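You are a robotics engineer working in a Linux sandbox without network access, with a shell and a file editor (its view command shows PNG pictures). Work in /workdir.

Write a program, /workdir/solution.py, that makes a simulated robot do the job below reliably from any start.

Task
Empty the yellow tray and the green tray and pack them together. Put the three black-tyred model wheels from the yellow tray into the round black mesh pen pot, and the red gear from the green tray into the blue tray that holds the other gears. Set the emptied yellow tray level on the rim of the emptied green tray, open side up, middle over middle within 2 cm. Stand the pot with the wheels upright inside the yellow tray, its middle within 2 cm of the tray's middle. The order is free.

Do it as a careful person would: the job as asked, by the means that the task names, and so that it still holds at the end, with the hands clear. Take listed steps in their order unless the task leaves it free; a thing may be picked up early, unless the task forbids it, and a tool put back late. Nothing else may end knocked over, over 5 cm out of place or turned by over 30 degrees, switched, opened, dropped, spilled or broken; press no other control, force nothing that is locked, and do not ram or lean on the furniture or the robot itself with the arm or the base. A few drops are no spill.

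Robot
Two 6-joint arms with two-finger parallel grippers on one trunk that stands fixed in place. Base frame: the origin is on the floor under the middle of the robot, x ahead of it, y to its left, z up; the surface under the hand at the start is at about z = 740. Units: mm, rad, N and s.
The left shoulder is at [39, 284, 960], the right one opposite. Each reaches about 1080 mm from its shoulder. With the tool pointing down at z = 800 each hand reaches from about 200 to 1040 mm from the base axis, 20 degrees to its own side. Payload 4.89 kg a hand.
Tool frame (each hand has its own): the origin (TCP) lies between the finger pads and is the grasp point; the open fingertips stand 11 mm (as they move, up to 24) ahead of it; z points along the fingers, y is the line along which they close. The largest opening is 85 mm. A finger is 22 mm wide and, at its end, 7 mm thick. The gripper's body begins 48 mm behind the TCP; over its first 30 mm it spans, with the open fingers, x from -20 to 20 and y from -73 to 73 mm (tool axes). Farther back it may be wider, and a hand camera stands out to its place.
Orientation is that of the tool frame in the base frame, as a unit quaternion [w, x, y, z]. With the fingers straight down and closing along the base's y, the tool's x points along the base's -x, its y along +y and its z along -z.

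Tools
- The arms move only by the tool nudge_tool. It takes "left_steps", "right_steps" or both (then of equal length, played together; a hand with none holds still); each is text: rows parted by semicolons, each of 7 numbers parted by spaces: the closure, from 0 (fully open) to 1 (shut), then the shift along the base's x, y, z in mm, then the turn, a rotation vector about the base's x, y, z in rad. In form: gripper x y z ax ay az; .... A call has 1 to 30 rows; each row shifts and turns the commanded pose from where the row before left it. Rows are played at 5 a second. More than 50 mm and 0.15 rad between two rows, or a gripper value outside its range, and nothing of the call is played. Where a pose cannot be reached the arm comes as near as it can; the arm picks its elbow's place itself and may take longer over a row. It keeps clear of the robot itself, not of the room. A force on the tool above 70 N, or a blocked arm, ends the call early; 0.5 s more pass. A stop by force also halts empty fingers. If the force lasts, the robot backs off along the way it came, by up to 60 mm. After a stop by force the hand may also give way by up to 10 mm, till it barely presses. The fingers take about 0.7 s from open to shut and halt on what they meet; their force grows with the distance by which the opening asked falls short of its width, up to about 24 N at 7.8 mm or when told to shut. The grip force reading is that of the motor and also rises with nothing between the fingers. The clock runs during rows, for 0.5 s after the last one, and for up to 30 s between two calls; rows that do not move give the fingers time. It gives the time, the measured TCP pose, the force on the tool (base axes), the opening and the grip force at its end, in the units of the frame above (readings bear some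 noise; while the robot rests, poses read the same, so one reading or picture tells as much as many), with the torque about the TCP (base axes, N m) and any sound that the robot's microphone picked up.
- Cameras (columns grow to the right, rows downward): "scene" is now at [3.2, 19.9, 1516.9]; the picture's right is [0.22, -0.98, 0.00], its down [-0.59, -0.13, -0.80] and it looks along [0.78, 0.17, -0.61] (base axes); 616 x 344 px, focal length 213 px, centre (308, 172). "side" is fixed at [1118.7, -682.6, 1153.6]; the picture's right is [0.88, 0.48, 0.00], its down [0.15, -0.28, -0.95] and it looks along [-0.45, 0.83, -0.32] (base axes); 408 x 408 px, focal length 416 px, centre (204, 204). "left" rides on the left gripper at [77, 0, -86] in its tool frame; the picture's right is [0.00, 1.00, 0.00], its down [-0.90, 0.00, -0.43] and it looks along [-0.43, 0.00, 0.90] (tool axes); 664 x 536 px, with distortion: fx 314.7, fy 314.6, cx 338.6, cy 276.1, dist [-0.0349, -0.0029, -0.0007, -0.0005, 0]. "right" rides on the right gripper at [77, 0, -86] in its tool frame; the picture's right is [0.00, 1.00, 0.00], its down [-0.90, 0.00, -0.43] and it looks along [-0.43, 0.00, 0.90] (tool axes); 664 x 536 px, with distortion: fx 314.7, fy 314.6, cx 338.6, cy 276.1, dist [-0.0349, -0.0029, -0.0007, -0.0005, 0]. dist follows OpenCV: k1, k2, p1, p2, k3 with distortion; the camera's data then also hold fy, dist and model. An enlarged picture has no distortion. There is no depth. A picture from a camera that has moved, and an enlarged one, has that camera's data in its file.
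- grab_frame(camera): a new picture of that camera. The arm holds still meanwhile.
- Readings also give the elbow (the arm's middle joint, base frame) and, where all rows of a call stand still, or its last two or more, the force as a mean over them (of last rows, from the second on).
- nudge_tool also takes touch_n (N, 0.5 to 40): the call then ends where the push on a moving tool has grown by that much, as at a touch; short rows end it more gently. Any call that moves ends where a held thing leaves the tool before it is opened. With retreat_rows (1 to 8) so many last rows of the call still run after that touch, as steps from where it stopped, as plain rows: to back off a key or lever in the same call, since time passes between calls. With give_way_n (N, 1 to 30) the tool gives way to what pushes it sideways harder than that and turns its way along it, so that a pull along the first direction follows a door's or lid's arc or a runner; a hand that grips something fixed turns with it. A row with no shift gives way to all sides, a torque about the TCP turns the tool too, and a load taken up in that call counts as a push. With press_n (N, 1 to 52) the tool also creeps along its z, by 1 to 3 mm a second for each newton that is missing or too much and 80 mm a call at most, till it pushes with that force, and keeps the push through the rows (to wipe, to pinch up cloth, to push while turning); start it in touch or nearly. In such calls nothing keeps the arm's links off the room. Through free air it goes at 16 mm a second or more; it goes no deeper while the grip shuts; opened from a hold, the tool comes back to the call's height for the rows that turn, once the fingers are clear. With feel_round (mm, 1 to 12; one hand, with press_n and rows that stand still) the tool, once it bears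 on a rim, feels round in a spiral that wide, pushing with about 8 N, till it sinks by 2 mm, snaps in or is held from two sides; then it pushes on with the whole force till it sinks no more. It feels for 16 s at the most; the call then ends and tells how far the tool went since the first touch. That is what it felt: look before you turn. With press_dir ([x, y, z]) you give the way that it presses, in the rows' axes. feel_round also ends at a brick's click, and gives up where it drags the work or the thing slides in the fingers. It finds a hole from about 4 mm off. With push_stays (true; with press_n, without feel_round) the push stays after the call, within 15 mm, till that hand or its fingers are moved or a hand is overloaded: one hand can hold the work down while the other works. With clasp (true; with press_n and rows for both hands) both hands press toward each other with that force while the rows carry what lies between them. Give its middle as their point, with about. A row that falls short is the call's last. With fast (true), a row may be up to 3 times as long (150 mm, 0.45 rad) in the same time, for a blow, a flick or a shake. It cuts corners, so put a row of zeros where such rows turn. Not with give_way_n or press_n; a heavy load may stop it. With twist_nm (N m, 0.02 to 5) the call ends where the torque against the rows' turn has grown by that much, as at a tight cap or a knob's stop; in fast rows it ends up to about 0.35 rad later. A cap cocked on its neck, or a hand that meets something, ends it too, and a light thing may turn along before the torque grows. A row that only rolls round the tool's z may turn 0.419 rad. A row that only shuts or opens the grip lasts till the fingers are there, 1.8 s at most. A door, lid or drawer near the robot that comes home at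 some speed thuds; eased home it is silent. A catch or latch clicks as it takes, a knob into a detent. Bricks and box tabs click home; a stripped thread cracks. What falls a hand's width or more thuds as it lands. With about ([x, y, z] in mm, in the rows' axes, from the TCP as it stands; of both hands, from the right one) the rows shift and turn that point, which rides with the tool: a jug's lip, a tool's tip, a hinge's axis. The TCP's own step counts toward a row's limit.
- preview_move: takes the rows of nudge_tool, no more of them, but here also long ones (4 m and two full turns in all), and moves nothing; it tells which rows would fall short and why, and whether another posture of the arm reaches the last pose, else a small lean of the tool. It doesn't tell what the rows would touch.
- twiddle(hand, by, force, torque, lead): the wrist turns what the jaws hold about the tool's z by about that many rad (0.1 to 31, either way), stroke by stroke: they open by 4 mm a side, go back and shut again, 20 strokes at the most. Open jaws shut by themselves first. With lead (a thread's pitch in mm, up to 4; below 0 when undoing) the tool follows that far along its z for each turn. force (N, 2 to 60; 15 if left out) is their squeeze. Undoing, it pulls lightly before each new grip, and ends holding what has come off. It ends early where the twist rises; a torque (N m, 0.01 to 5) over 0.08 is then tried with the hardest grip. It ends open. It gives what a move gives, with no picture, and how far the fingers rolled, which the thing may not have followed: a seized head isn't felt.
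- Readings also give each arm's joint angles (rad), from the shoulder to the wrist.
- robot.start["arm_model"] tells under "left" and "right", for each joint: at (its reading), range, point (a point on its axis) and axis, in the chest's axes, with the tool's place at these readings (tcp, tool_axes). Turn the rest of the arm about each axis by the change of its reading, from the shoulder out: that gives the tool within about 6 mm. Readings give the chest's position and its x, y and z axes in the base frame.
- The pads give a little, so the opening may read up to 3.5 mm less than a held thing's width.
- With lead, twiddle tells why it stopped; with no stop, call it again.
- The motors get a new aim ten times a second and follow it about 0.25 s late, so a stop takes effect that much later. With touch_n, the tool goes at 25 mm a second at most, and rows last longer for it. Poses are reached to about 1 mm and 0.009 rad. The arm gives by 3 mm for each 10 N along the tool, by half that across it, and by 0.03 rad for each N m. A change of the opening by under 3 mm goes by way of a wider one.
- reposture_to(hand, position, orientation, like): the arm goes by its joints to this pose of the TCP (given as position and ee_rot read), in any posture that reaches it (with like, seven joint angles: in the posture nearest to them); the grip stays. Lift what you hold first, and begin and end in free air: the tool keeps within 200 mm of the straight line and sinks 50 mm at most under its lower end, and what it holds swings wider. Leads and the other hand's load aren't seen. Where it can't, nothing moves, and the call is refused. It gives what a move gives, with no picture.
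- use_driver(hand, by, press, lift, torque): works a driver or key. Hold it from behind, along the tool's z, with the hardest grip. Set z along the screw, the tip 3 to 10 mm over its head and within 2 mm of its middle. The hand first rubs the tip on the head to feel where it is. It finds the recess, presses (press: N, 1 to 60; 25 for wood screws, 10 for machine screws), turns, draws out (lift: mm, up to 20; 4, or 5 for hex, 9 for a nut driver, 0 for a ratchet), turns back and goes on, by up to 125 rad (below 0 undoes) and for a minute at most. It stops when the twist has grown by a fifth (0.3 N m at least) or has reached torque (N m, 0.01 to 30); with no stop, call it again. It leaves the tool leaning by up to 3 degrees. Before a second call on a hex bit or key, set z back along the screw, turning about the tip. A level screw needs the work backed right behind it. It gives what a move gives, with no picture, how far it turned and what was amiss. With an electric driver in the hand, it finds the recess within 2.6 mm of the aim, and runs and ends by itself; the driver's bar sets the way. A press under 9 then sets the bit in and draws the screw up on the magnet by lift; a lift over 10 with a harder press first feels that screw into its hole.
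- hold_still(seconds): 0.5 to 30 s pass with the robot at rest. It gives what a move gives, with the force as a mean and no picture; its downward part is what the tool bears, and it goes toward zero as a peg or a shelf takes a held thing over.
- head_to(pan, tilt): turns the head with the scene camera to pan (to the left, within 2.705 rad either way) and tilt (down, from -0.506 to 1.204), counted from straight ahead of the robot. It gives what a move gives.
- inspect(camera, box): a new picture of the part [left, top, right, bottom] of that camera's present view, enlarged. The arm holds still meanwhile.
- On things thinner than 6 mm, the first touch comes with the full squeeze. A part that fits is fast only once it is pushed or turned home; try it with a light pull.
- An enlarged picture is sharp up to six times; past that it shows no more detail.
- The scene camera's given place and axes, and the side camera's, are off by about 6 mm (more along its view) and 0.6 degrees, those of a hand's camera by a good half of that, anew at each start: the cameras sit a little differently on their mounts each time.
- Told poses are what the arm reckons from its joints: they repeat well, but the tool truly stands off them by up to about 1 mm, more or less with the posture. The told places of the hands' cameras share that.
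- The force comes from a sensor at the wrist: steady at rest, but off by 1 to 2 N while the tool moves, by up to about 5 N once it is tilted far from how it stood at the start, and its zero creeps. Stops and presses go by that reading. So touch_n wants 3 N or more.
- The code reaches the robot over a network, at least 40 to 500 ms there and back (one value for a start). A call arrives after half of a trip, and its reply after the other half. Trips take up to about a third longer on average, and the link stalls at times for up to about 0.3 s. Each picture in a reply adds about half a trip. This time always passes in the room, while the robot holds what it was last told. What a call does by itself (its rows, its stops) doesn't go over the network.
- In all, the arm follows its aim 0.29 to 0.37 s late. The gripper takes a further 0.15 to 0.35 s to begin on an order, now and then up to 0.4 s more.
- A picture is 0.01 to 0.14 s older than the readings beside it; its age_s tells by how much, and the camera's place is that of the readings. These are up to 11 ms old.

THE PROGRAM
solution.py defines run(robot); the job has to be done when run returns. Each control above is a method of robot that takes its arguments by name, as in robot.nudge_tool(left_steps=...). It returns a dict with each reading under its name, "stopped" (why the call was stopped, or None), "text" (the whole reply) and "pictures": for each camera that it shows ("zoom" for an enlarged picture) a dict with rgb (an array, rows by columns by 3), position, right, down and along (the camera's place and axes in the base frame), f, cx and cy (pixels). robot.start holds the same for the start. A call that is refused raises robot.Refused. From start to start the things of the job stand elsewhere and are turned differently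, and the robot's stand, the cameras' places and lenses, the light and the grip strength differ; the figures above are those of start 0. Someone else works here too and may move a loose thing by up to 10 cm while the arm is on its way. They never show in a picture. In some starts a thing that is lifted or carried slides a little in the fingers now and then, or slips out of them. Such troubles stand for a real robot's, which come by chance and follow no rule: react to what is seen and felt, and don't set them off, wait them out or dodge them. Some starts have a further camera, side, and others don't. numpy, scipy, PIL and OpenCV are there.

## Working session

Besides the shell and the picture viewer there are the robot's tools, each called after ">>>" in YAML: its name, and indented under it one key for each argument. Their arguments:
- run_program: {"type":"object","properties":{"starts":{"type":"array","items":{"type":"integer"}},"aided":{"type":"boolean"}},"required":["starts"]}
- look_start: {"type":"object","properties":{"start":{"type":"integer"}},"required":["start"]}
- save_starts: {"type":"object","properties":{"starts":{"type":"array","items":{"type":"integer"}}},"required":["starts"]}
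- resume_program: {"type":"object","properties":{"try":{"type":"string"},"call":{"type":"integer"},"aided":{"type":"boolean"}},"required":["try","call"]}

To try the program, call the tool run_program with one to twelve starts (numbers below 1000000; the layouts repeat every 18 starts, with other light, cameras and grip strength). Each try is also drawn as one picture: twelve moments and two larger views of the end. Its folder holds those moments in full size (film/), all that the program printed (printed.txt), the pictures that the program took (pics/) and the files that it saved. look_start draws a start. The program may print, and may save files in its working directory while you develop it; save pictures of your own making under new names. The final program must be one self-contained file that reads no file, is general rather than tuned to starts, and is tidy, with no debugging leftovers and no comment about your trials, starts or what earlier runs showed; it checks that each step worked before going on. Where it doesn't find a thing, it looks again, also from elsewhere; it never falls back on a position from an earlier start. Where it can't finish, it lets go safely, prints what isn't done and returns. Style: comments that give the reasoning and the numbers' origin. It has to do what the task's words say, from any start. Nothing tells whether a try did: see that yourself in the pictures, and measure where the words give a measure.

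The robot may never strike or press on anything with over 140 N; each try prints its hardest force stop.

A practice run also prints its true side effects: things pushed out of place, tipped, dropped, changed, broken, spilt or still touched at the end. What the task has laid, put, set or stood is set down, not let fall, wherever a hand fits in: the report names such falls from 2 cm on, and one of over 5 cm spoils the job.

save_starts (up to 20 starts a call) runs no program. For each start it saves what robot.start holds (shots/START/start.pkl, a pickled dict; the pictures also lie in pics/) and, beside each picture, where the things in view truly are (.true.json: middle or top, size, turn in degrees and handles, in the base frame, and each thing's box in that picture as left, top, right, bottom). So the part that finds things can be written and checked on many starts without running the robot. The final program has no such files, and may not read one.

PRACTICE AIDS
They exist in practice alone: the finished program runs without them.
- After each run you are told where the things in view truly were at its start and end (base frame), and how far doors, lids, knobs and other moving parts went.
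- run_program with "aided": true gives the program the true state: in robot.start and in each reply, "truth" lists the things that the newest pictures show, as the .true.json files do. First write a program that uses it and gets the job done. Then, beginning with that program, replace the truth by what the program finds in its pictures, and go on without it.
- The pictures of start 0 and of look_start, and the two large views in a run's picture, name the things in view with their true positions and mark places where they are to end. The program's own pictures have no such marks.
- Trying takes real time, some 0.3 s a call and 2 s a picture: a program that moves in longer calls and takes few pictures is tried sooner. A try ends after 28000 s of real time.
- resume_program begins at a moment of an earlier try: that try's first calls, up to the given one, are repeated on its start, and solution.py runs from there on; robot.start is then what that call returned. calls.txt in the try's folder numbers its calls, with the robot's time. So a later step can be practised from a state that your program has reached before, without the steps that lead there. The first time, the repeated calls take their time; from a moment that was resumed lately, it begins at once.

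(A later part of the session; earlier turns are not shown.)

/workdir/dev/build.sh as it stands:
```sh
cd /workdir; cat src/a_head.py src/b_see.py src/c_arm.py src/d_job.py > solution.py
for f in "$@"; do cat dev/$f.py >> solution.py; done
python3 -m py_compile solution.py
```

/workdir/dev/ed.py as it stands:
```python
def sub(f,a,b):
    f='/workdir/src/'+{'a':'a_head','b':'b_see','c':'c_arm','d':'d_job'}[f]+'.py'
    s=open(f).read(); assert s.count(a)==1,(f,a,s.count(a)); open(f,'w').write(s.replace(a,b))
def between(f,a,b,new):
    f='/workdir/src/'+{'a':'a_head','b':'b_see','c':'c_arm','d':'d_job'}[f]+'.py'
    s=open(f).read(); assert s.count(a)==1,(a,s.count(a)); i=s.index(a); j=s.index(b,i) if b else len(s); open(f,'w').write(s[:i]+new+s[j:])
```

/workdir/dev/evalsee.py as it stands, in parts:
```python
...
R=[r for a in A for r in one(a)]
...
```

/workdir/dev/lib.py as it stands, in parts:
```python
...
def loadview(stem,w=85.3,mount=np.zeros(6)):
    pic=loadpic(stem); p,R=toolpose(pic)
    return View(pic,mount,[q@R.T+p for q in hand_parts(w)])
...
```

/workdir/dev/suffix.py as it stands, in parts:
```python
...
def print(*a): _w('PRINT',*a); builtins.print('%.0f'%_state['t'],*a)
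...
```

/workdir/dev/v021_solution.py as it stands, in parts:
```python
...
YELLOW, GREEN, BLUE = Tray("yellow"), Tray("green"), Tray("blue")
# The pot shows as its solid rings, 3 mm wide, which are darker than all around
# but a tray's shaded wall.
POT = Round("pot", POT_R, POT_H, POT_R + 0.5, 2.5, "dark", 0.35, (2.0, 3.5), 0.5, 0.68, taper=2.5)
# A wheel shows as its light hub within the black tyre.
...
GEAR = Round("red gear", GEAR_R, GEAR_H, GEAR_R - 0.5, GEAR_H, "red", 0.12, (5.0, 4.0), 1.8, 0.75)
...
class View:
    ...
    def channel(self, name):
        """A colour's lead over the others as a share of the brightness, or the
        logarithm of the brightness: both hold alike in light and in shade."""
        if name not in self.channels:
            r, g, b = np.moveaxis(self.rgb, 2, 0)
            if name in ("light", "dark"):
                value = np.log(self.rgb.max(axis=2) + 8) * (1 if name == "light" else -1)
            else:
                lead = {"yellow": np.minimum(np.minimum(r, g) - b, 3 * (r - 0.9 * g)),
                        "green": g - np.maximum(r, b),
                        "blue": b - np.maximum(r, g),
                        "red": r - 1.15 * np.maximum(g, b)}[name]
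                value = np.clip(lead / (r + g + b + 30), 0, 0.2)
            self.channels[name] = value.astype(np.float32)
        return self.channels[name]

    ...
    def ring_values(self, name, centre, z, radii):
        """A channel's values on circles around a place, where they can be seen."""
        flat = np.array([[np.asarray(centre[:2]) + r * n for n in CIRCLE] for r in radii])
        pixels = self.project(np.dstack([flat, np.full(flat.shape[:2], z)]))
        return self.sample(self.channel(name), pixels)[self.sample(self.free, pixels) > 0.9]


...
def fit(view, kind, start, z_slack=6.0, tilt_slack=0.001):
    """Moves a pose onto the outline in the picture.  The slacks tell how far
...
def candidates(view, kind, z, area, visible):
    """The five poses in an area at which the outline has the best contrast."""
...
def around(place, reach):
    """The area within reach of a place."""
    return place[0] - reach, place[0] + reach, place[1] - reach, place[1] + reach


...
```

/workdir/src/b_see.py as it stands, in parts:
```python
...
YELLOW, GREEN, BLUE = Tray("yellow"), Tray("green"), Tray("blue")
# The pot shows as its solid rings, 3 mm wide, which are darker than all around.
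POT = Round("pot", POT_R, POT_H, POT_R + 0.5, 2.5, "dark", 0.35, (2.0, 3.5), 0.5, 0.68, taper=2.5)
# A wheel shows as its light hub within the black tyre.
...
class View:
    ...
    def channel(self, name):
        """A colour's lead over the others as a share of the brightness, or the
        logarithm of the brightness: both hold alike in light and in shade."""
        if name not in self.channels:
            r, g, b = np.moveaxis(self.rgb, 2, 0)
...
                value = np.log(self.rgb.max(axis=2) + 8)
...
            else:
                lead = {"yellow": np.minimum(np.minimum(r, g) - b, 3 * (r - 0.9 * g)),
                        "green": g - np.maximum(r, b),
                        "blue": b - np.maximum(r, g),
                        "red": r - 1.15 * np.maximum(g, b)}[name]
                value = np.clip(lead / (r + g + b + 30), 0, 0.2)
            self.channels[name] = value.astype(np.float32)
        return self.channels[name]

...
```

```bash
cd /workdir && cp solution.py dev/v021_solution.py && cat > /tmp/e.py <<'EOF'
exec(open('dev/ed.py').read())
sub('b','''            if name in ("light", "dark"):
                value = np.log(self.rgb.max(axis=2) + 8) * (1 if name == "light" else -1)
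''','''            if name == "light":
                value = np.log(self.rgb.max(axis=2) + 8)
            elif name == "dark":
                # The yellow tray's shaded walls are as dark as the pot's glossy
                # rim, so full yellow counts as being nearly twice as bright.
                value = -self.channel("light") - 3 * self.channel("yellow")
''')
sub('b','''# The pot shows as its solid rings, 3 mm wide, which are darker than all around
# but a tray's shaded wall.
''','''# The pot shows as its solid rings, 3 mm wide, which are darker than all around.
''')
EOF
python3 /tmp/e.py; cat > dev/evalgear.py <<'EOF'
exec(open('/workdir/dev/lib.py').read())
cv2.setNumThreads(0); R=[]
for run in sys.argv[1:]:
    for p in sorted(glob.glob(run+'/pics/*.png')):
        j=json.load(open(p[:-4]+'.json')); c=j['position']
        if not p.endswith(('left.png','right.png')) or not 960<c[2]<977 or c[1]<-120: continue
        v=loadview(p[:-4])
        F=[fit(v,GEAR,q) for q in candidates(v,GEAR,744,around(v.place,40),0.6)]
        F=[(f,np.median(v.ring_values('red',f.pose,750,(8,13,18)))) for f in F]
        if not F: 
            print('none',p,np.round(c)); continue
        f,m=max(F,key=lambda a:a[1]); R.append((f.support,f.clarity,m))
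        if f.support<0.88 or f.clarity<0.75 or m<0.09: print(p,np.round(c),'sup %.2f cl %.2f red %.3f'%R[-1])
print(len(R),np.percentile(R,[0,2,10,50],axis=0).round(2))
EOF
export OMP_NUM_THREADS=1; (timeout 500 python3 dev/evalsee.py p > /tmp/p.txt 2>&1 &); timeout 500 python3 dev/evalgear.py runs/01[3-9]_* runs/02* | tail -40; sleep 45; cat /tmp/p.txt
```

```text
none runs/015_start15/pics/175_left.png [746.  60. 965.]
none runs/015_start16/pics/169_left.png [643.  61. 965.]
none runs/015_start17/pics/171_left.png [645. 113. 965.]
none runs/015_start17/pics/185_left.png [594. 110. 964.]
none runs/015_start3/pics/172_left.png [697.  64. 965.]
none runs/016_start1/pics/170_right.png [639. 264. 969.]
none runs/016_start8/pics/061_right.png [762.  -7. 965.]
none runs/016_start8/pics/068_right.png [852. -90. 974.]
none runs/016_start8/pics/163_right.png [688. 222. 968.]
none runs/017_start101/pics/061_right.png [704.  -3. 965.]
none runs/017_start103/pics/157_right.png [639. 267. 969.]
none runs/017_start105/pics/162_right.png [691. 219. 969.]
none runs/017_start107/pics/177_left.png [ 609. -108.  964.]
none runs/018_start4/pics/062_right.png [664.  -9. 965.]
none runs/018_start4/pics/195_left.png [ 640. -116.  964.]
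none runs/018_start9/pics/177_left.png [ 583. -108.  966.]
none runs/018_start9/pics/195_left.png [ 573. -103.  965.]
none runs/018_start9/pics/259_left.png [644.  72. 964.]
none runs/018_start9/pics/274_left.png [641.  70. 965.]
none runs/020_start200/pics/032_right.png [560. -68. 970.]
none runs/020_start202/pics/078_right.png [658.  -5. 964.]
none runs/020_start202/pics/154_left.png [ 642. -115.  964.]
none runs/020_start206/pics/080_right.png [758.  -2. 964.]
none runs/020_start206/pics/086_right.png [847. -88. 974.]
none runs/020_start206/pics/161_right.png [686. 222. 970.]
none runs/020_start207/pics/169_left.png [ 584. -108.  965.]
none runs/020_start209/pics/080_right.png [712. -10. 965.]
none runs/020_start211/pics/162_right.png [640. 263. 969.]
none runs/021_start303/pics/165_right.png [685. 226. 968.]
none runs/021_start307/pics/160_right.png [641. 265. 970.]
none runs/021_start314/pics/062_right.png [759.  -8. 965.]
none runs/021_start314/pics/069_right.png [847. -91. 974.]
none runs/021_start314/pics/160_right.png [684. 220. 969.]
none runs/021_start315/pics/176_left.png [ 585. -111.  966.]
none runs/021_start317/pics/061_right.png [710.  -9. 964.]
none runs/021_start319/pics/162_right.png [639. 266. 969.]
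191 [[0.89 0.84 0.12]
 [0.97 1.   0.2 ]
 [1.   1.   0.2 ]
 [1.   1.   0.2 ]]
```

```bash
sleep 60; cat /tmp/p.txt; pgrep -f evalsee
```

```text
FALSE 007_start17right2 pot 0 [860.0, 238.0, 784.0, -0.0] 0.7 0.64 cl 0.59
FALSE 009left5 pot 0 [793.0, -197.0, 740.0, 0.0] 0.93 0.78 cl 0.81
MISS 009left5 pot [802.0, -217.0, 740.0] 0.45 0.61 cl 0.16 True
MISS shots/4left0 pot [726.0, -171.0, 740.0] 0.64 0.65 cl 0.74 True
FALSE shots/1020right0 pot 1 [729.0, 50.0, 740.0, 0.0] 0.7 0.69 cl 0.53
pot 60 support [0.75 0.85 0.94 1.  ] dz [0. 0.] [-2.6 -1.1  4.3  8.2  8.8] clar [0.76 0.78 0.93 1.  ]
```

```bash
cd /workdir && sh dev/build.sh && wc -l solution.py && grep -nE "open\(|truth|print\(|import |sleep" solution.py; grep -niE "(#|\"\"\").*\b(trial|tries|try|runs?|earlier|practice|debug|todo)\b" solution.py; awk '{ if (length($0)>100) print FNR": "length($0) }' solution.py; python3 - <<'EOF'
import ast,re
s=open('/workdir/solution.py').read(); t=ast.parse(s)
names=[n.name for n in ast.walk(t) if isinstance(n,(ast.FunctionDef,ast.ClassDef))]+[x.id for n in t.body if isinstance(n,ast.Assign) for g in n.targets for x in ast.walk(g) if isinstance(x,ast.Name)]
print('unused:',[n for n in names if len(re.findall(r'\b%s\b'%n,s))<2])
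EOF
```

```text
1358 solution.py
15:import copy
16:import functools
17:import itertools
18:import math
19:from collections import namedtuple
21:import cv2
22:import numpy as np
23:from scipy.optimize import least_squares
24:from scipy.spatial.transform import Rotation
1329:                print(f"Setback: {trouble}.")
1354:        print(f"Not done: {'; '.join(undone)}." if undone else "Done.")
486:    """An attempt can't go on; the step looks afresh and tries again."""
1337:        # A later step may undo an earlier one, as when the pot shifts the tray
unused: []
```

>>> run_program:
  starts: [405,411,412,413,414,415,417,418,419,421,424,426]

```text
start 405: the program ran to its end; ended at 337 s after 157 calls; force stops 0; side effects: none; picture: runs/022_start405/film.png
truly, at the start (base frame, mm): model wheel middle [766.0, 100.0, 755.0], turned -52.0 degrees; pen pot middle [667.0, -167.0, 789.0], turned -106.0 degrees; model wheel middle [714.0, 40.0, 755.0], turned -58.0 degrees; model wheel middle [766.0, -20.0, 755.0], turned -62.0 degrees; thirty-six-tooth gear middle [740.0, 300.0, 747.0], turned -90.0 degrees; gears tray top [976.0, 156.0, 743.0], turned -113.0 degrees; wheels tray middle [740.0, 40.0, 760.0], turned -90.0 degrees; spare gears tray middle [740.0, 300.0, 760.0], turned -90.0 degrees; wheels tray top [740.0, 40.0, 743.0], turned -90.0 degrees
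truly, at the end (base frame, mm): model wheel middle [740.0, 298.0, 843.0], turned -51.0 degrees; pen pot middle [740.0, 299.0, 833.0], turned -106.0 degrees; model wheel middle [741.0, 297.0, 799.0], turned -63.0 degrees; model wheel middle [740.0, 298.0, 821.0], turned -59.0 degrees; thirty-six-tooth gear middle [971.0, 103.0, 747.0], turned 40.0 degrees; gears tray top [976.0, 156.0, 743.0], turned -113.0 degrees; wheels tray middle [740.0, 300.0, 800.0], turned -105.0 degrees; spare gears tray middle [740.0, 300.0, 760.0], turned -90.0 degrees; wheels tray top [740.0, 300.0, 783.0], turned -105.0 degrees
truly, parts that move: generator crank turns from 0 (shut) to 360 (open) degrees: -0 at the start, -0 to -0 on the way, -0 at the end; generator pinion turns from 0 (shut) to 360 (open) degrees: 0 at the start, 0 to 0 on the way, 0 at the end; top drawer slides from 0 (shut) to 380 (open) mm: 0 at the start, 0 to 0 on the way, 0 at the end; charger lid turns from 0 (shut) to 110 (open) degrees: -0 at the start, -0 to -0 on the way, -0 at the end; eject button slides from 0 (shut) to 2 (open) mm: -0 at the start, -0 to -0 on the way, -0 at the end
Done.

start 411: the program ran to its end; ended at 382 s after 158 calls; force stops 0; side effects: none; picture: runs/022_start411/film.png
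truly, at the start (base frame, mm): model wheel middle [816.0, 50.0, 755.0], turned -52.0 degrees; pen pot middle [865.0, -437.0, 789.0], turned 13.0 degrees; model wheel middle [764.0, -10.0, 755.0], turned -58.0 degrees; model wheel middle [816.0, -70.0, 755.0], turned -62.0 degrees; thirty-six-tooth gear middle [790.0, 250.0, 747.0], turned -90.0 degrees; gears tray top [990.0, -6.0, 743.0], turned 102.0 degrees; wheels tray middle [790.0, -10.0, 760.0], turned -90.0 degrees; spare gears tray middle [790.0, 250.0, 760.0], turned -90.0 degrees; wheels tray top [790.0, -10.0, 743.0], turned -90.0 degrees
truly, at the end (base frame, mm): model wheel middle [793.0, 251.0, 843.0], turned -23.0 degrees; pen pot middle [791.0, 250.0, 833.0], turned 41.0 degrees; model wheel middle [792.0, 250.0, 799.0], turned -35.0 degrees; model wheel middle [792.0, 250.0, 821.0], turned -28.0 degrees; thirty-six-tooth gear middle [969.0, 35.0, 750.0], turned -78.0 degrees; gears tray top [990.0, -6.0, 743.0], turned 102.0 degrees; wheels tray middle [791.0, 250.0, 800.0], turned -105.0 degrees; spare gears tray middle [790.0, 250.0, 760.0], turned -90.0 degrees; wheels tray top [791.0, 250.0, 783.0], turned -105.0 degrees
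truly, parts that move: generator crank turns from 0 (shut) to 360 (open) degrees: -0 at the start, -0 to -0 on the way, -0 at the end; generator pinion turns from 0 (shut) to 360 (open) degrees: 0 at the start, 0 to 0 on the way, 0 at the end; kitchen scale tare button slides from 0 (shut) to 2 (open) mm: -0 at the start, -0 to -0 on the way, -0 at the end; top drawer slides from 0 (shut) to 380 (open) mm: 0 at the start, 0 to 0 on the way, 0 at the end; charger lid turns from 0 (shut) to 110 (open) degrees: -0 at the start, -0 to -0 on the way, -0 at the end; eject button slides from 0 (shut) to 2 (open) mm: -0 at the start, -0 to -0 on the way, -0 at the end; tower power button slides from 0 (shut) to 2 (open) mm: -0 at the start, -0 to -0 on the way, -0 at the end
Done.

start 412: the program ran to its end; ended at 320 s after 151 calls; force stops 0; side effects: none; picture: runs/022_start412/film.png
truly, at the start (base frame, mm): model wheel middle [716.0, 50.0, 755.0], turned -52.0 degrees; pen pot middle [702.0, -405.0, 789.0], turned 129.0 degrees; model wheel middle [664.0, -10.0, 755.0], turned -58.0 degrees; model wheel middle [716.0, -70.0, 755.0], turned -62.0 degrees; thirty-six-tooth gear middle [690.0, 250.0, 747.0], turned -90.0 degrees; gears tray top [882.0, 65.0, 743.0], turned 172.0 degrees; wheels tray middle [690.0, -10.0, 760.0], turned -90.0 degrees; spare gears tray middle [690.0, 250.0, 760.0], turned -90.0 degrees; wheels tray top [690.0, -10.0, 743.0], turned -90.0 degrees
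truly, at the end (base frame, mm): model wheel middle [688.0, 247.0, 843.0], turned -45.0 degrees; pen pot middle [689.0, 250.0, 833.0], turned 135.0 degrees; model wheel middle [689.0, 249.0, 799.0], turned -56.0 degrees; model wheel middle [689.0, 250.0, 821.0], turned -56.0 degrees; thirty-six-tooth gear middle [827.0, 55.0, 747.0], turned -101.0 degrees; gears tray top [882.0, 65.0, 743.0], turned 172.0 degrees; wheels tray middle [690.0, 249.0, 800.0], turned -75.0 degrees; spare gears tray middle [690.0, 250.0, 760.0], turned -90.0 degrees; wheels tray top [690.0, 249.0, 783.0], turned -75.0 degrees; main mouse middle [716.0, 624.0, 761.0], turned -48.0 degrees; hard mouse pad middle [687.0, 643.0, 741.0], turned -87.0 degrees
truly, parts that move: generator crank turns from 0 (shut) to 360 (open) degrees: -0 at the start, -0 to -0 on the way, -0 at the end; generator pinion turns from 0 (shut) to 360 (open) degrees: 0 at the start, 0 to 0 on the way, 0 at the end; top drawer slides from 0 (shut) to 380 (open) mm: 0 at the start, 0 to 0 on the way, 0 at the end; kitchen scale tare button slides from 0 (shut) to 2 (open) mm: -0 at the start, -0 to -0 on the way, -0 at the end; middle drawer slides from 0 (shut) to 380 (open) mm: 0 at the start, 0 to 0 on the way, 0 at the end; charger lid turns from 0 (shut) to 110 (open) degrees: -0 at the start, -0 to -0 on the way, -0 at the end; main mouse second button slides from 0 (shut) to 1 (open) mm: -0 at the start, -0 to -0 on the way, -0 at the end
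Done.

start 413: the program ran to its end; ended at 309 s after 152 calls; force stops 0; side effects: none; picture: runs/022_start413/film.png
truly, at the start (base frame, mm): model wheel middle [716.0, 100.0, 755.0], turned -52.0 degrees; pen pot middle [689.0, -329.0, 789.0], turned 63.0 degrees; model wheel middle [664.0, 40.0, 755.0], turned -58.0 degrees; model wheel middle [716.0, -20.0, 755.0], turned -62.0 degrees; thirty-six-tooth gear middle [690.0, 300.0, 747.0], turned -90.0 degrees; gears tray top [925.0, 29.0, 743.0], turned 39.0 degrees; wheels tray middle [690.0, 40.0, 760.0], turned -90.0 degrees; spare gears tray middle [690.0, 300.0, 760.0], turned -90.0 degrees; wheels tray top [690.0, 40.0, 743.0], turned -90.0 degrees
truly, at the end (base frame, mm): model wheel middle [688.0, 299.0, 843.0], turned -52.0 degrees; pen pot middle [689.0, 299.0, 833.0], turned 63.0 degrees; model wheel middle [689.0, 300.0, 799.0], turned -60.0 degrees; model wheel middle [683.0, 294.0, 821.0], turned -63.0 degrees; thirty-six-tooth gear middle [952.0, 71.0, 747.0], turned -107.0 degrees; gears tray top [925.0, 29.0, 743.0], turned 39.0 degrees; wheels tray middle [690.0, 300.0, 800.0], turned -105.0 degrees; spare gears tray middle [690.0, 300.0, 760.0], turned -90.0 degrees; wheels tray top [690.0, 300.0, 783.0], turned -105.0 degrees
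truly, parts that move: generator crank turns from 0 (shut) to 360 (open) degrees: -0 at the start, -0 to -0 on the way, -0 at the end; generator pinion turns from 0 (shut) to 360 (open) degrees: 0 at the start, 0 to 0 on the way, 0 at the end; top drawer slides from 0 (shut) to 380 (open) mm: 0 at the start, 0 to 0 on the way, 0 at the end; kitchen scale tare button slides from 0 (shut) to 2 (open) mm: -0 at the start, -0 to -0 on the way, -0 at the end; charger lid turns from 0 (shut) to 110 (open) degrees: -0 at the start, -0 to -0 on the way, -0 at the end; eject button slides from 0 (shut) to 2 (open) mm: -0 at the start, -0 to -0 on the way, -0 at the end; disc tray slides from 0 (shut) to 140 (open) mm: 0 at the start, 0 to 0 on the way, 0 at the end
Done.

start 414: the program ran to its end; ended at 359 s after 157 calls; force stops 0; side effects: none; picture: runs/022_start414/film.png
truly, at the start (base frame, mm): model wheel middle [766.0, 50.0, 755.0], turned -52.0 degrees; pen pot middle [802.0, -217.0, 789.0], turned -161.0 degrees; model wheel middle [714.0, -10.0, 755.0], turned -58.0 degrees; model wheel middle [766.0, -70.0, 755.0], turned -62.0 degrees; thirty-six-tooth gear middle [740.0, 250.0, 747.0], turned -90.0 degrees; gears tray top [968.0, 105.0, 743.0], turned -45.0 degrees; wheels tray middle [740.0, -10.0, 760.0], turned -90.0 degrees; spare gears tray middle [740.0, 250.0, 760.0], turned -90.0 degrees; wheels tray top [740.0, -10.0, 743.0], turned -90.0 degrees; nine-hole beam middle [910.0, -260.0, 745.0], turned -28.0 degrees
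truly, at the end (base frame, mm): model wheel middle [743.0, 245.0, 843.0], turned -53.0 degrees; pen pot middle [741.0, 249.0, 833.0], turned -165.0 degrees; model wheel middle [742.0, 248.0, 799.0], turned -65.0 degrees; model wheel middle [740.0, 250.0, 821.0], turned -59.0 degrees; thirty-six-tooth gear middle [1013.0, 80.0, 747.0], turned -96.0 degrees; gears tray top [968.0, 105.0, 743.0], turned -45.0 degrees; wheels tray middle [740.0, 250.0, 800.0], turned -75.0 degrees; spare gears tray middle [740.0, 250.0, 760.0], turned -90.0 degrees; wheels tray top [740.0, 250.0, 783.0], turned -75.0 degrees
truly, parts that move: generator crank turns from 0 (shut) to 360 (open) degrees: -0 at the start, -0 to -0 on the way, -0 at the end; kitchen scale tare button slides from 0 (shut) to 2 (open) mm: -0 at the start, -0 to -0 on the way, -0 at the end; charger lid turns from 0 (shut) to 110 (open) degrees: -0 at the start, -0 to -0 on the way, -0 at the end; main mouse second button slides from 0 (shut) to 1 (open) mm: -0 at the start, -0 to -0 on the way, -0 at the end; generator pinion turns from 0 (shut) to 360 (open) degrees: 0 at the start, 0 to 0 on the way, 0 at the end; top drawer slides from 0 (shut) to 380 (open) mm: 0 at the start, 0 to 0 on the way, 0 at the end
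Done.

start 415: the program ran to its end; ended at 374 s after 160 calls; force stops 0; side effects: none; picture: runs/022_start415/film.png
truly, at the start (base frame, mm): model wheel middle [766.0, 100.0, 755.0], turned -52.0 degrees; pen pot middle [770.0, -338.0, 789.0], turned 109.0 degrees; model wheel middle [714.0, 40.0, 755.0], turned -58.0 degrees; model wheel middle [766.0, -20.0, 755.0], turned -62.0 degrees; thirty-six-tooth gear middle [740.0, 300.0, 747.0], turned -90.0 degrees; gears tray top [969.0, 128.0, 743.0], turned -49.0 degrees; wheels tray middle [740.0, 40.0, 760.0], turned -90.0 degrees; spare gears tray middle [740.0, 300.0, 760.0], turned -90.0 degrees; wheels tray top [740.0, 40.0, 743.0], turned -90.0 degrees
truly, at the end (base frame, mm): model wheel middle [743.0, 299.0, 821.0], turned -36.0 degrees; pen pot middle [743.0, 299.0, 833.0], turned 124.0 degrees; model wheel middle [744.0, 299.0, 799.0], turned -46.0 degrees; model wheel middle [743.0, 300.0, 843.0], turned -46.0 degrees; thirty-six-tooth gear middle [1017.0, 101.0, 747.0], turned 59.0 degrees; gears tray top [969.0, 128.0, 743.0], turned -49.0 degrees; wheels tray middle [741.0, 300.0, 800.0], turned -75.0 degrees; spare gears tray middle [740.0, 300.0, 760.0], turned -90.0 degrees; wheels tray top [741.0, 300.0, 783.0], turned -75.0 degrees
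truly, parts that move: generator crank turns from 0 (shut) to 360 (open) degrees: -0 at the start, -0 to -0 on the way, -0 at the end; generator pinion turns from 0 (shut) to 360 (open) degrees: 0 at the start, 0 to 0 on the way, 0 at the end; kitchen scale tare button slides from 0 (shut) to 2 (open) mm: -0 at the start, -0 to -0 on the way, -0 at the end; top drawer slides from 0 (shut) to 380 (open) mm: 0 at the start, 0 to 0 on the way, 0 at the end; middle drawer slides from 0 (shut) to 380 (open) mm: 0 at the start, 0 to 0 on the way, 0 at the end; charger lid turns from 0 (shut) to 110 (open) degrees: -0 at the start, -0 to -0 on the way, -0 at the end; main mouse second button slides from 0 (shut) to 1 (open) mm: -0 at the start, -0 to -0 on the way, -0 at the end; main mouse wheel turns from 0 (shut) to 360 (open) degrees: -0 at the start, -0 to -0 on the way, -0 at the end
Done.

start 417: the program ran to its end; ended at 360 s after 167 calls; force stops 0; side effects: none; picture: runs/022_start417/film.png
truly, at the start (base frame, mm): model wheel middle [766.0, 50.0, 755.0], turned -52.0 degrees; pen pot middle [792.0, -303.0, 789.0], turned 39.0 degrees; model wheel middle [714.0, -10.0, 755.0], turned -58.0 degrees; model wheel middle [766.0, -70.0, 755.0], turned -62.0 degrees; thirty-six-tooth gear middle [740.0, 250.0, 747.0], turned -90.0 degrees; gears tray top [948.0, -32.0, 743.0], turned 144.0 degrees; wheels tray middle [740.0, -10.0, 760.0], turned -90.0 degrees; spare gears tray middle [740.0, 250.0, 760.0], turned -90.0 degrees; wheels tray top [740.0, -10.0, 743.0], turned -90.0 degrees
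truly, at the end (base frame, mm): model wheel middle [742.0, 248.0, 821.0], turned -33.0 degrees; pen pot middle [741.0, 249.0, 833.0], turned 56.0 degrees; model wheel middle [742.0, 248.0, 799.0], turned -44.0 degrees; model wheel middle [742.0, 249.0, 843.0], turned -45.0 degrees; thirty-six-tooth gear middle [896.0, -15.0, 747.0], turned 55.0 degrees; gears tray top [948.0, -32.0, 743.0], turned 144.0 degrees; wheels tray middle [741.0, 250.0, 800.0], turned -105.0 degrees; spare gears tray middle [740.0, 250.0, 760.0], turned -90.0 degrees; wheels tray top [741.0, 250.0, 783.0], turned -105.0 degrees
truly, parts that move: generator crank turns from 0 (shut) to 360 (open) degrees: -0 at the start, -0 to -0 on the way, -0 at the end; generator pinion turns from 0 (shut) to 360 (open) degrees: 0 at the start, 0 to 0 on the way, 0 at the end; kitchen scale tare button slides from 0 (shut) to 2 (open) mm: -0 at the start, -0 to -0 on the way, -0 at the end; top drawer slides from 0 (shut) to 380 (open) mm: 0 at the start, 0 to 0 on the way, 0 at the end; charger lid turns from 0 (shut) to 110 (open) degrees: -0 at the start, -0 to -0 on the way, -0 at the end; eject button slides from 0 (shut) to 2 (open) mm: -0 at the start, -0 to -0 on the way, -0 at the end
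Done.

start 418: the program ran to its end; ended at 315 s after 156 calls; force stops 0; side effects: none; picture: runs/022_start418/film.png
truly, at the start (base frame, mm): model wheel middle [716.0, 50.0, 755.0], turned -52.0 degrees; pen pot middle [726.0, -171.0, 789.0], turned 106.0 degrees; model wheel middle [664.0, -10.0, 755.0], turned -58.0 degrees; model wheel middle [716.0, -70.0, 755.0], turned -62.0 degrees; thirty-six-tooth gear middle [690.0, 250.0, 747.0], turned -90.0 degrees; gears tray top [913.0, 61.0, 743.0], turned 107.0 degrees; wheels tray middle [690.0, -10.0, 760.0], turned -90.0 degrees; spare gears tray middle [690.0, 250.0, 760.0], turned -90.0 degrees; wheels tray top [690.0, -10.0, 743.0], turned -90.0 degrees; nine-hole beam middle [860.0, -260.0, 745.0], turned -28.0 degrees; generator crank middle [963.0, -500.0, 823.0], turned to -0.0 degrees (shut 0.0, open 360.0)
truly, at the end (base frame, mm): model wheel middle [692.0, 249.0, 843.0], turned -51.0 degrees; pen pot middle [692.0, 249.0, 833.0], turned 106.0 degrees; model wheel middle [691.0, 248.0, 799.0], turned -62.0 degrees; model wheel middle [687.0, 252.0, 821.0], turned -60.0 degrees; thirty-six-tooth gear middle [885.0, 103.0, 747.0], turned -124.0 degrees; gears tray top [913.0, 61.0, 743.0], turned 107.0 degrees; wheels tray middle [691.0, 250.0, 800.0], turned -75.0 degrees; spare gears tray middle [690.0, 250.0, 760.0], turned -90.0 degrees; wheels tray top [691.0, 250.0, 783.0], turned -75.0 degrees; main mouse middle [716.0, 624.0, 761.0], turned -48.0 degrees; programming lead plug middle [832.0, 669.0, 968.0], turned -90.0 degrees; hard mouse pad middle [687.0, 643.0, 741.0], turned -87.0 degrees
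truly, parts that move: generator crank turns from 0 (shut) to 360 (open) degrees: -0 at the start, -0 to -0 on the way, -0 at the end; charger lid turns from 0 (shut) to 110 (open) degrees: -0 at the start, -0 to -0 on the way, -0 at the end
Done.

start 419: the program ran to its end; ended at 386 s after 163 calls; force stops 0; side effects: none; picture: runs/022_start419/film.png
truly, at the start (base frame, mm): model wheel middle [716.0, 100.0, 755.0], turned -52.0 degrees; pen pot middle [695.0, -261.0, 789.0], turned -56.0 degrees; model wheel middle [664.0, 40.0, 755.0], turned -58.0 degrees; model wheel middle [716.0, -20.0, 755.0], turned -62.0 degrees; thirty-six-tooth gear middle [690.0, 300.0, 747.0], turned -90.0 degrees; gears tray top [943.0, -12.0, 743.0], turned -8.0 degrees; wheels tray middle [690.0, 40.0, 760.0], turned -90.0 degrees; spare gears tray middle [690.0, 300.0, 760.0], turned -90.0 degrees; wheels tray top [690.0, 40.0, 743.0], turned -90.0 degrees; fifteen-hole beam middle [878.0, 384.0, 749.0], turned -88.0 degrees; eleven-hole beam middle [906.0, 390.0, 749.0], turned -91.0 degrees; beams tray middle [920.0, 390.0, 760.0], turned -90.0 degrees; memory stick middle [834.0, 484.0, 744.0], turned -70.0 degrees; thirteen-hole beam middle [934.0, 399.0, 749.0], turned -91.0 degrees; twenty-tooth gear middle [889.0, 26.0, 747.0], turned -29.0 degrees
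truly, at the end (base frame, mm): model wheel middle [691.0, 301.0, 843.0], turned -51.0 degrees; pen pot middle [692.0, 299.0, 833.0], turned -55.0 degrees; model wheel middle [691.0, 299.0, 799.0], turned -65.0 degrees; model wheel middle [692.0, 299.0, 821.0], turned -61.0 degrees; thirty-six-tooth gear middle [911.0, -4.0, 753.0], turned 52.0 degrees; gears tray top [943.0, -12.0, 743.0], turned -8.0 degrees; wheels tray middle [690.0, 300.0, 800.0], turned -75.0 degrees; spare gears tray middle [690.0, 300.0, 760.0], turned -90.0 degrees; wheels tray top [690.0, 300.0, 783.0], turned -75.0 degrees
truly, parts that move: generator crank turns from 0 (shut) to 360 (open) degrees: -0 at the start, -0 to -0 on the way, -0 at the end; generator pinion turns from 0 (shut) to 360 (open) degrees: 0 at the start, 0 to 0 on the way, 0 at the end; top drawer slides from 0 (shut) to 380 (open) mm: 0 at the start, 0 to 0 on the way, 0 at the end; main mouse second button slides from 0 (shut) to 1 (open) mm: -0 at the start, -0 to -0 on the way, -0 at the end; charger lid turns from 0 (shut) to 110 (open) degrees: -0 at the start, -0 to -0 on the way, -0 at the end; main mouse wheel turns from 0 (shut) to 360 (open) degrees: -0 at the start, -0 to -0 on the way, -0 at the end
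Done.

start 421: the program ran to its end; ended at 345 s after 155 calls; force stops 0; side effects: none; picture: runs/022_start421/film.png
truly, at the start (base frame, mm): model wheel middle [716.0, 50.0, 755.0], turned -52.0 degrees; pen pot middle [715.0, -339.0, 789.0], turned -139.0 degrees; model wheel middle [664.0, -10.0, 755.0], turned -58.0 degrees; model wheel middle [716.0, -70.0, 755.0], turned -62.0 degrees; thirty-six-tooth gear middle [690.0, 250.0, 747.0], turned -90.0 degrees; gears tray top [885.0, 114.0, 743.0], turned -6.0 degrees; wheels tray middle [690.0, -10.0, 760.0], turned -90.0 degrees; spare gears tray middle [690.0, 250.0, 760.0], turned -90.0 degrees; wheels tray top [690.0, -10.0, 743.0], turned -90.0 degrees; twenty-tooth gear middle [829.0, 150.0, 747.0], turned -27.0 degrees
truly, at the end (base frame, mm): model wheel middle [695.0, 248.0, 843.0], turned -51.0 degrees; pen pot middle [691.0, 250.0, 833.0], turned -139.0 degrees; model wheel middle [693.0, 249.0, 799.0], turned -61.0 degrees; model wheel middle [691.0, 248.0, 821.0], turned -63.0 degrees; thirty-six-tooth gear middle [941.0, 122.0, 750.0], turned 100.0 degrees; gears tray top [885.0, 114.0, 743.0], turned -6.0 degrees; wheels tray middle [690.0, 251.0, 800.0], turned -105.0 degrees; spare gears tray middle [690.0, 250.0, 760.0], turned -90.0 degrees; wheels tray top [690.0, 251.0, 783.0], turned -105.0 degrees; programming lead plug middle [831.0, 669.0, 968.0], turned -90.0 degrees; main mouse middle [716.0, 624.0, 761.0], turned -48.0 degrees; hard mouse pad middle [687.0, 643.0, 741.0], turned -87.0 degrees
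truly, parts that move: generator crank turns from 0 (shut) to 360 (open) degrees: -0 at the start, -0 to -0 on the way, -0 at the end; generator pinion turns from 0 (shut) to 360 (open) degrees: 0 at the start, 0 to 0 on the way, 0 at the end; kitchen scale tare button slides from 0 (shut) to 2 (open) mm: -0 at the start, -0 to -0 on the way, -0 at the end; top drawer slides from 0 (shut) to 380 (open) mm: 0 at the start, 0 to 0 on the way, 0 at the end; charger lid turns from 0 (shut) to 110 (open) degrees: -0 at the start, -0 to -0 on the way, -0 at the end; main mouse second button slides from 0 (shut) to 1 (open) mm: -0 at the start, -0 to -0 on the way, -0 at the end; middle drawer slides from 0 (shut) to 380 (open) mm: 0 at the start, 0 to 0 on the way, 0 at the end; eject button slides from 0 (shut) to 2 (open) mm: -0 at the start, -0 to -0 on the way, -0 at the end
Done.

start 424: the program ran to its end; ended at 357 s after 157 calls; force stops 0; side effects: none; picture: runs/022_start424/film.png
truly, at the start (base frame, mm): model wheel middle [766.0, 100.0, 755.0], turned -52.0 degrees; pen pot middle [710.0, -213.0, 789.0], turned -157.0 degrees; model wheel middle [714.0, 40.0, 755.0], turned -58.0 degrees; model wheel middle [766.0, -20.0, 755.0], turned -62.0 degrees; thirty-six-tooth gear middle [740.0, 300.0, 747.0], turned -90.0 degrees; gears tray top [966.0, 86.0, 743.0], turned 9.0 degrees; wheels tray middle [740.0, 40.0, 760.0], turned -90.0 degrees; spare gears tray middle [740.0, 300.0, 760.0], turned -90.0 degrees; wheels tray top [740.0, 40.0, 743.0], turned -90.0 degrees; fifteen-hole beam middle [928.0, 384.0, 749.0], turned -88.0 degrees; memory stick middle [884.0, 484.0, 744.0], turned -70.0 degrees; nine-hole beam middle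 [910.0, -210.0, 745.0], turned -28.0 degrees
truly, at the end (base frame, mm): model wheel middle [737.0, 293.0, 821.0], turned -55.0 degrees; pen pot middle [741.0, 300.0, 833.0], turned -162.0 degrees; model wheel middle [742.0, 301.0, 799.0], turned -66.0 degrees; model wheel middle [742.0, 301.0, 843.0], turned -63.0 degrees; thirty-six-tooth gear middle [1005.0, 108.0, 750.0], turned 97.0 degrees; gears tray top [966.0, 86.0, 743.0], turned 9.0 degrees; wheels tray middle [741.0, 300.0, 800.0], turned -75.0 degrees; spare gears tray middle [740.0, 300.0, 760.0], turned -90.0 degrees; wheels tray top [741.0, 300.0, 783.0], turned -75.0 degrees
truly, parts that move: generator crank turns from 0 (shut) to 360 (open) degrees: -0 at the start, -0 to -0 on the way, -0 at the end; generator pinion turns from 0 (shut) to 360 (open) degrees: 0 at the start, 0 to 0 on the way, 0 at the end; top drawer slides from 0 (shut) to 380 (open) mm: 0 at the start, 0 to 0 on the way, 0 at the end; kitchen scale tare button slides from 0 (shut) to 2 (open) mm: -0 at the start, -0 to -0 on the way, -0 at the end; charger lid turns from 0 (shut) to 110 (open) degrees: -0 at the start, -0 to -0 on the way, -0 at the end; main mouse second button slides from 0 (shut) to 1 (open) mm: -0 at the start, -0 to -0 on the way, -0 at the end; main mouse wheel turns from 0 (shut) to 360 (open) degrees: -0 at the start, -0 to -0 on the way, -0 at the end
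Done.

start 426: the program ran to its end; ended at 347 s after 158 calls; force stops 0; side effects: none; picture: runs/022_start426/film.png
truly, at the start (base frame, mm): model wheel middle [766.0, 100.0, 755.0], turned -52.0 degrees; pen pot middle [691.0, -308.0, 789.0], turned -124.0 degrees; model wheel middle [714.0, 40.0, 755.0], turned -58.0 degrees; model wheel middle [766.0, -20.0, 755.0], turned -62.0 degrees; thirty-six-tooth gear middle [740.0, 300.0, 747.0], turned -90.0 degrees; gears tray top [932.0, 115.0, 743.0], turned 22.0 degrees; wheels tray middle [740.0, 40.0, 760.0], turned -90.0 degrees; spare gears tray middle [740.0, 300.0, 760.0], turned -90.0 degrees; wheels tray top [740.0, 40.0, 743.0], turned -90.0 degrees
truly, at the end (base frame, mm): model wheel middle [737.0, 300.0, 843.0], turned -52.0 degrees; pen pot middle [741.0, 300.0, 833.0], turned -119.0 degrees; model wheel middle [742.0, 300.0, 799.0], turned -57.0 degrees; model wheel middle [746.0, 300.0, 821.0], turned -54.0 degrees; thirty-six-tooth gear middle [970.0, 149.0, 747.0], turned -124.0 degrees; gears tray top [932.0, 115.0, 743.0], turned 22.0 degrees; wheels tray middle [741.0, 300.0, 800.0], turned -75.0 degrees; spare gears tray middle [740.0, 300.0, 760.0], turned -90.0 degrees; wheels tray top [741.0, 300.0, 783.0], turned -75.0 degrees
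truly, parts that move: generator crank turns from 0 (shut) to 360 (open) degrees: -0 at the start, -0 to -0 on the way, -0 at the end; generator pinion turns from 0 (shut) to 360 (open) degrees: 0 at the start, 0 to 0 on the way, 0 at the end; top drawer slides from 0 (shut) to 380 (open) mm: 0 at the start, 0 to 0 on the way, 0 at the end; kitchen scale tare button slides from 0 (shut) to 2 (open) mm: -0 at the start, -0 to -0 on the way, -0 at the end; charger lid turns from 0 (shut) to 110 (open) degrees: -0 at the start, -0 to -0 on the way, -0 at the end; main mouse second button slides from 0 (shut) to 1 (open) mm: -0 at the start, -0 to -0 on the way, -0 at the end; middle drawer slides from 0 (shut) to 380 (open) mm: 0 at the start, 0 to 0 on the way, 0 at the end
Done.
```

```bash
cd /workdir && ls -l solution.py && wc -l solution.py && python3 -c "import ast;ast.parse(open('solution.py').read());print('parses')" && grep -nE "open\(|pickle|truth|np\.load|imread|imwrite" solution.py; ls -dt */ | head -8
```

```text
-rw-r--r-- 1 agent agent 66378 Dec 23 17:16 solution.py
1358 solution.py
parses
runs/
__pycache__/
dev/
src/
shots/
pics/
start0/
```

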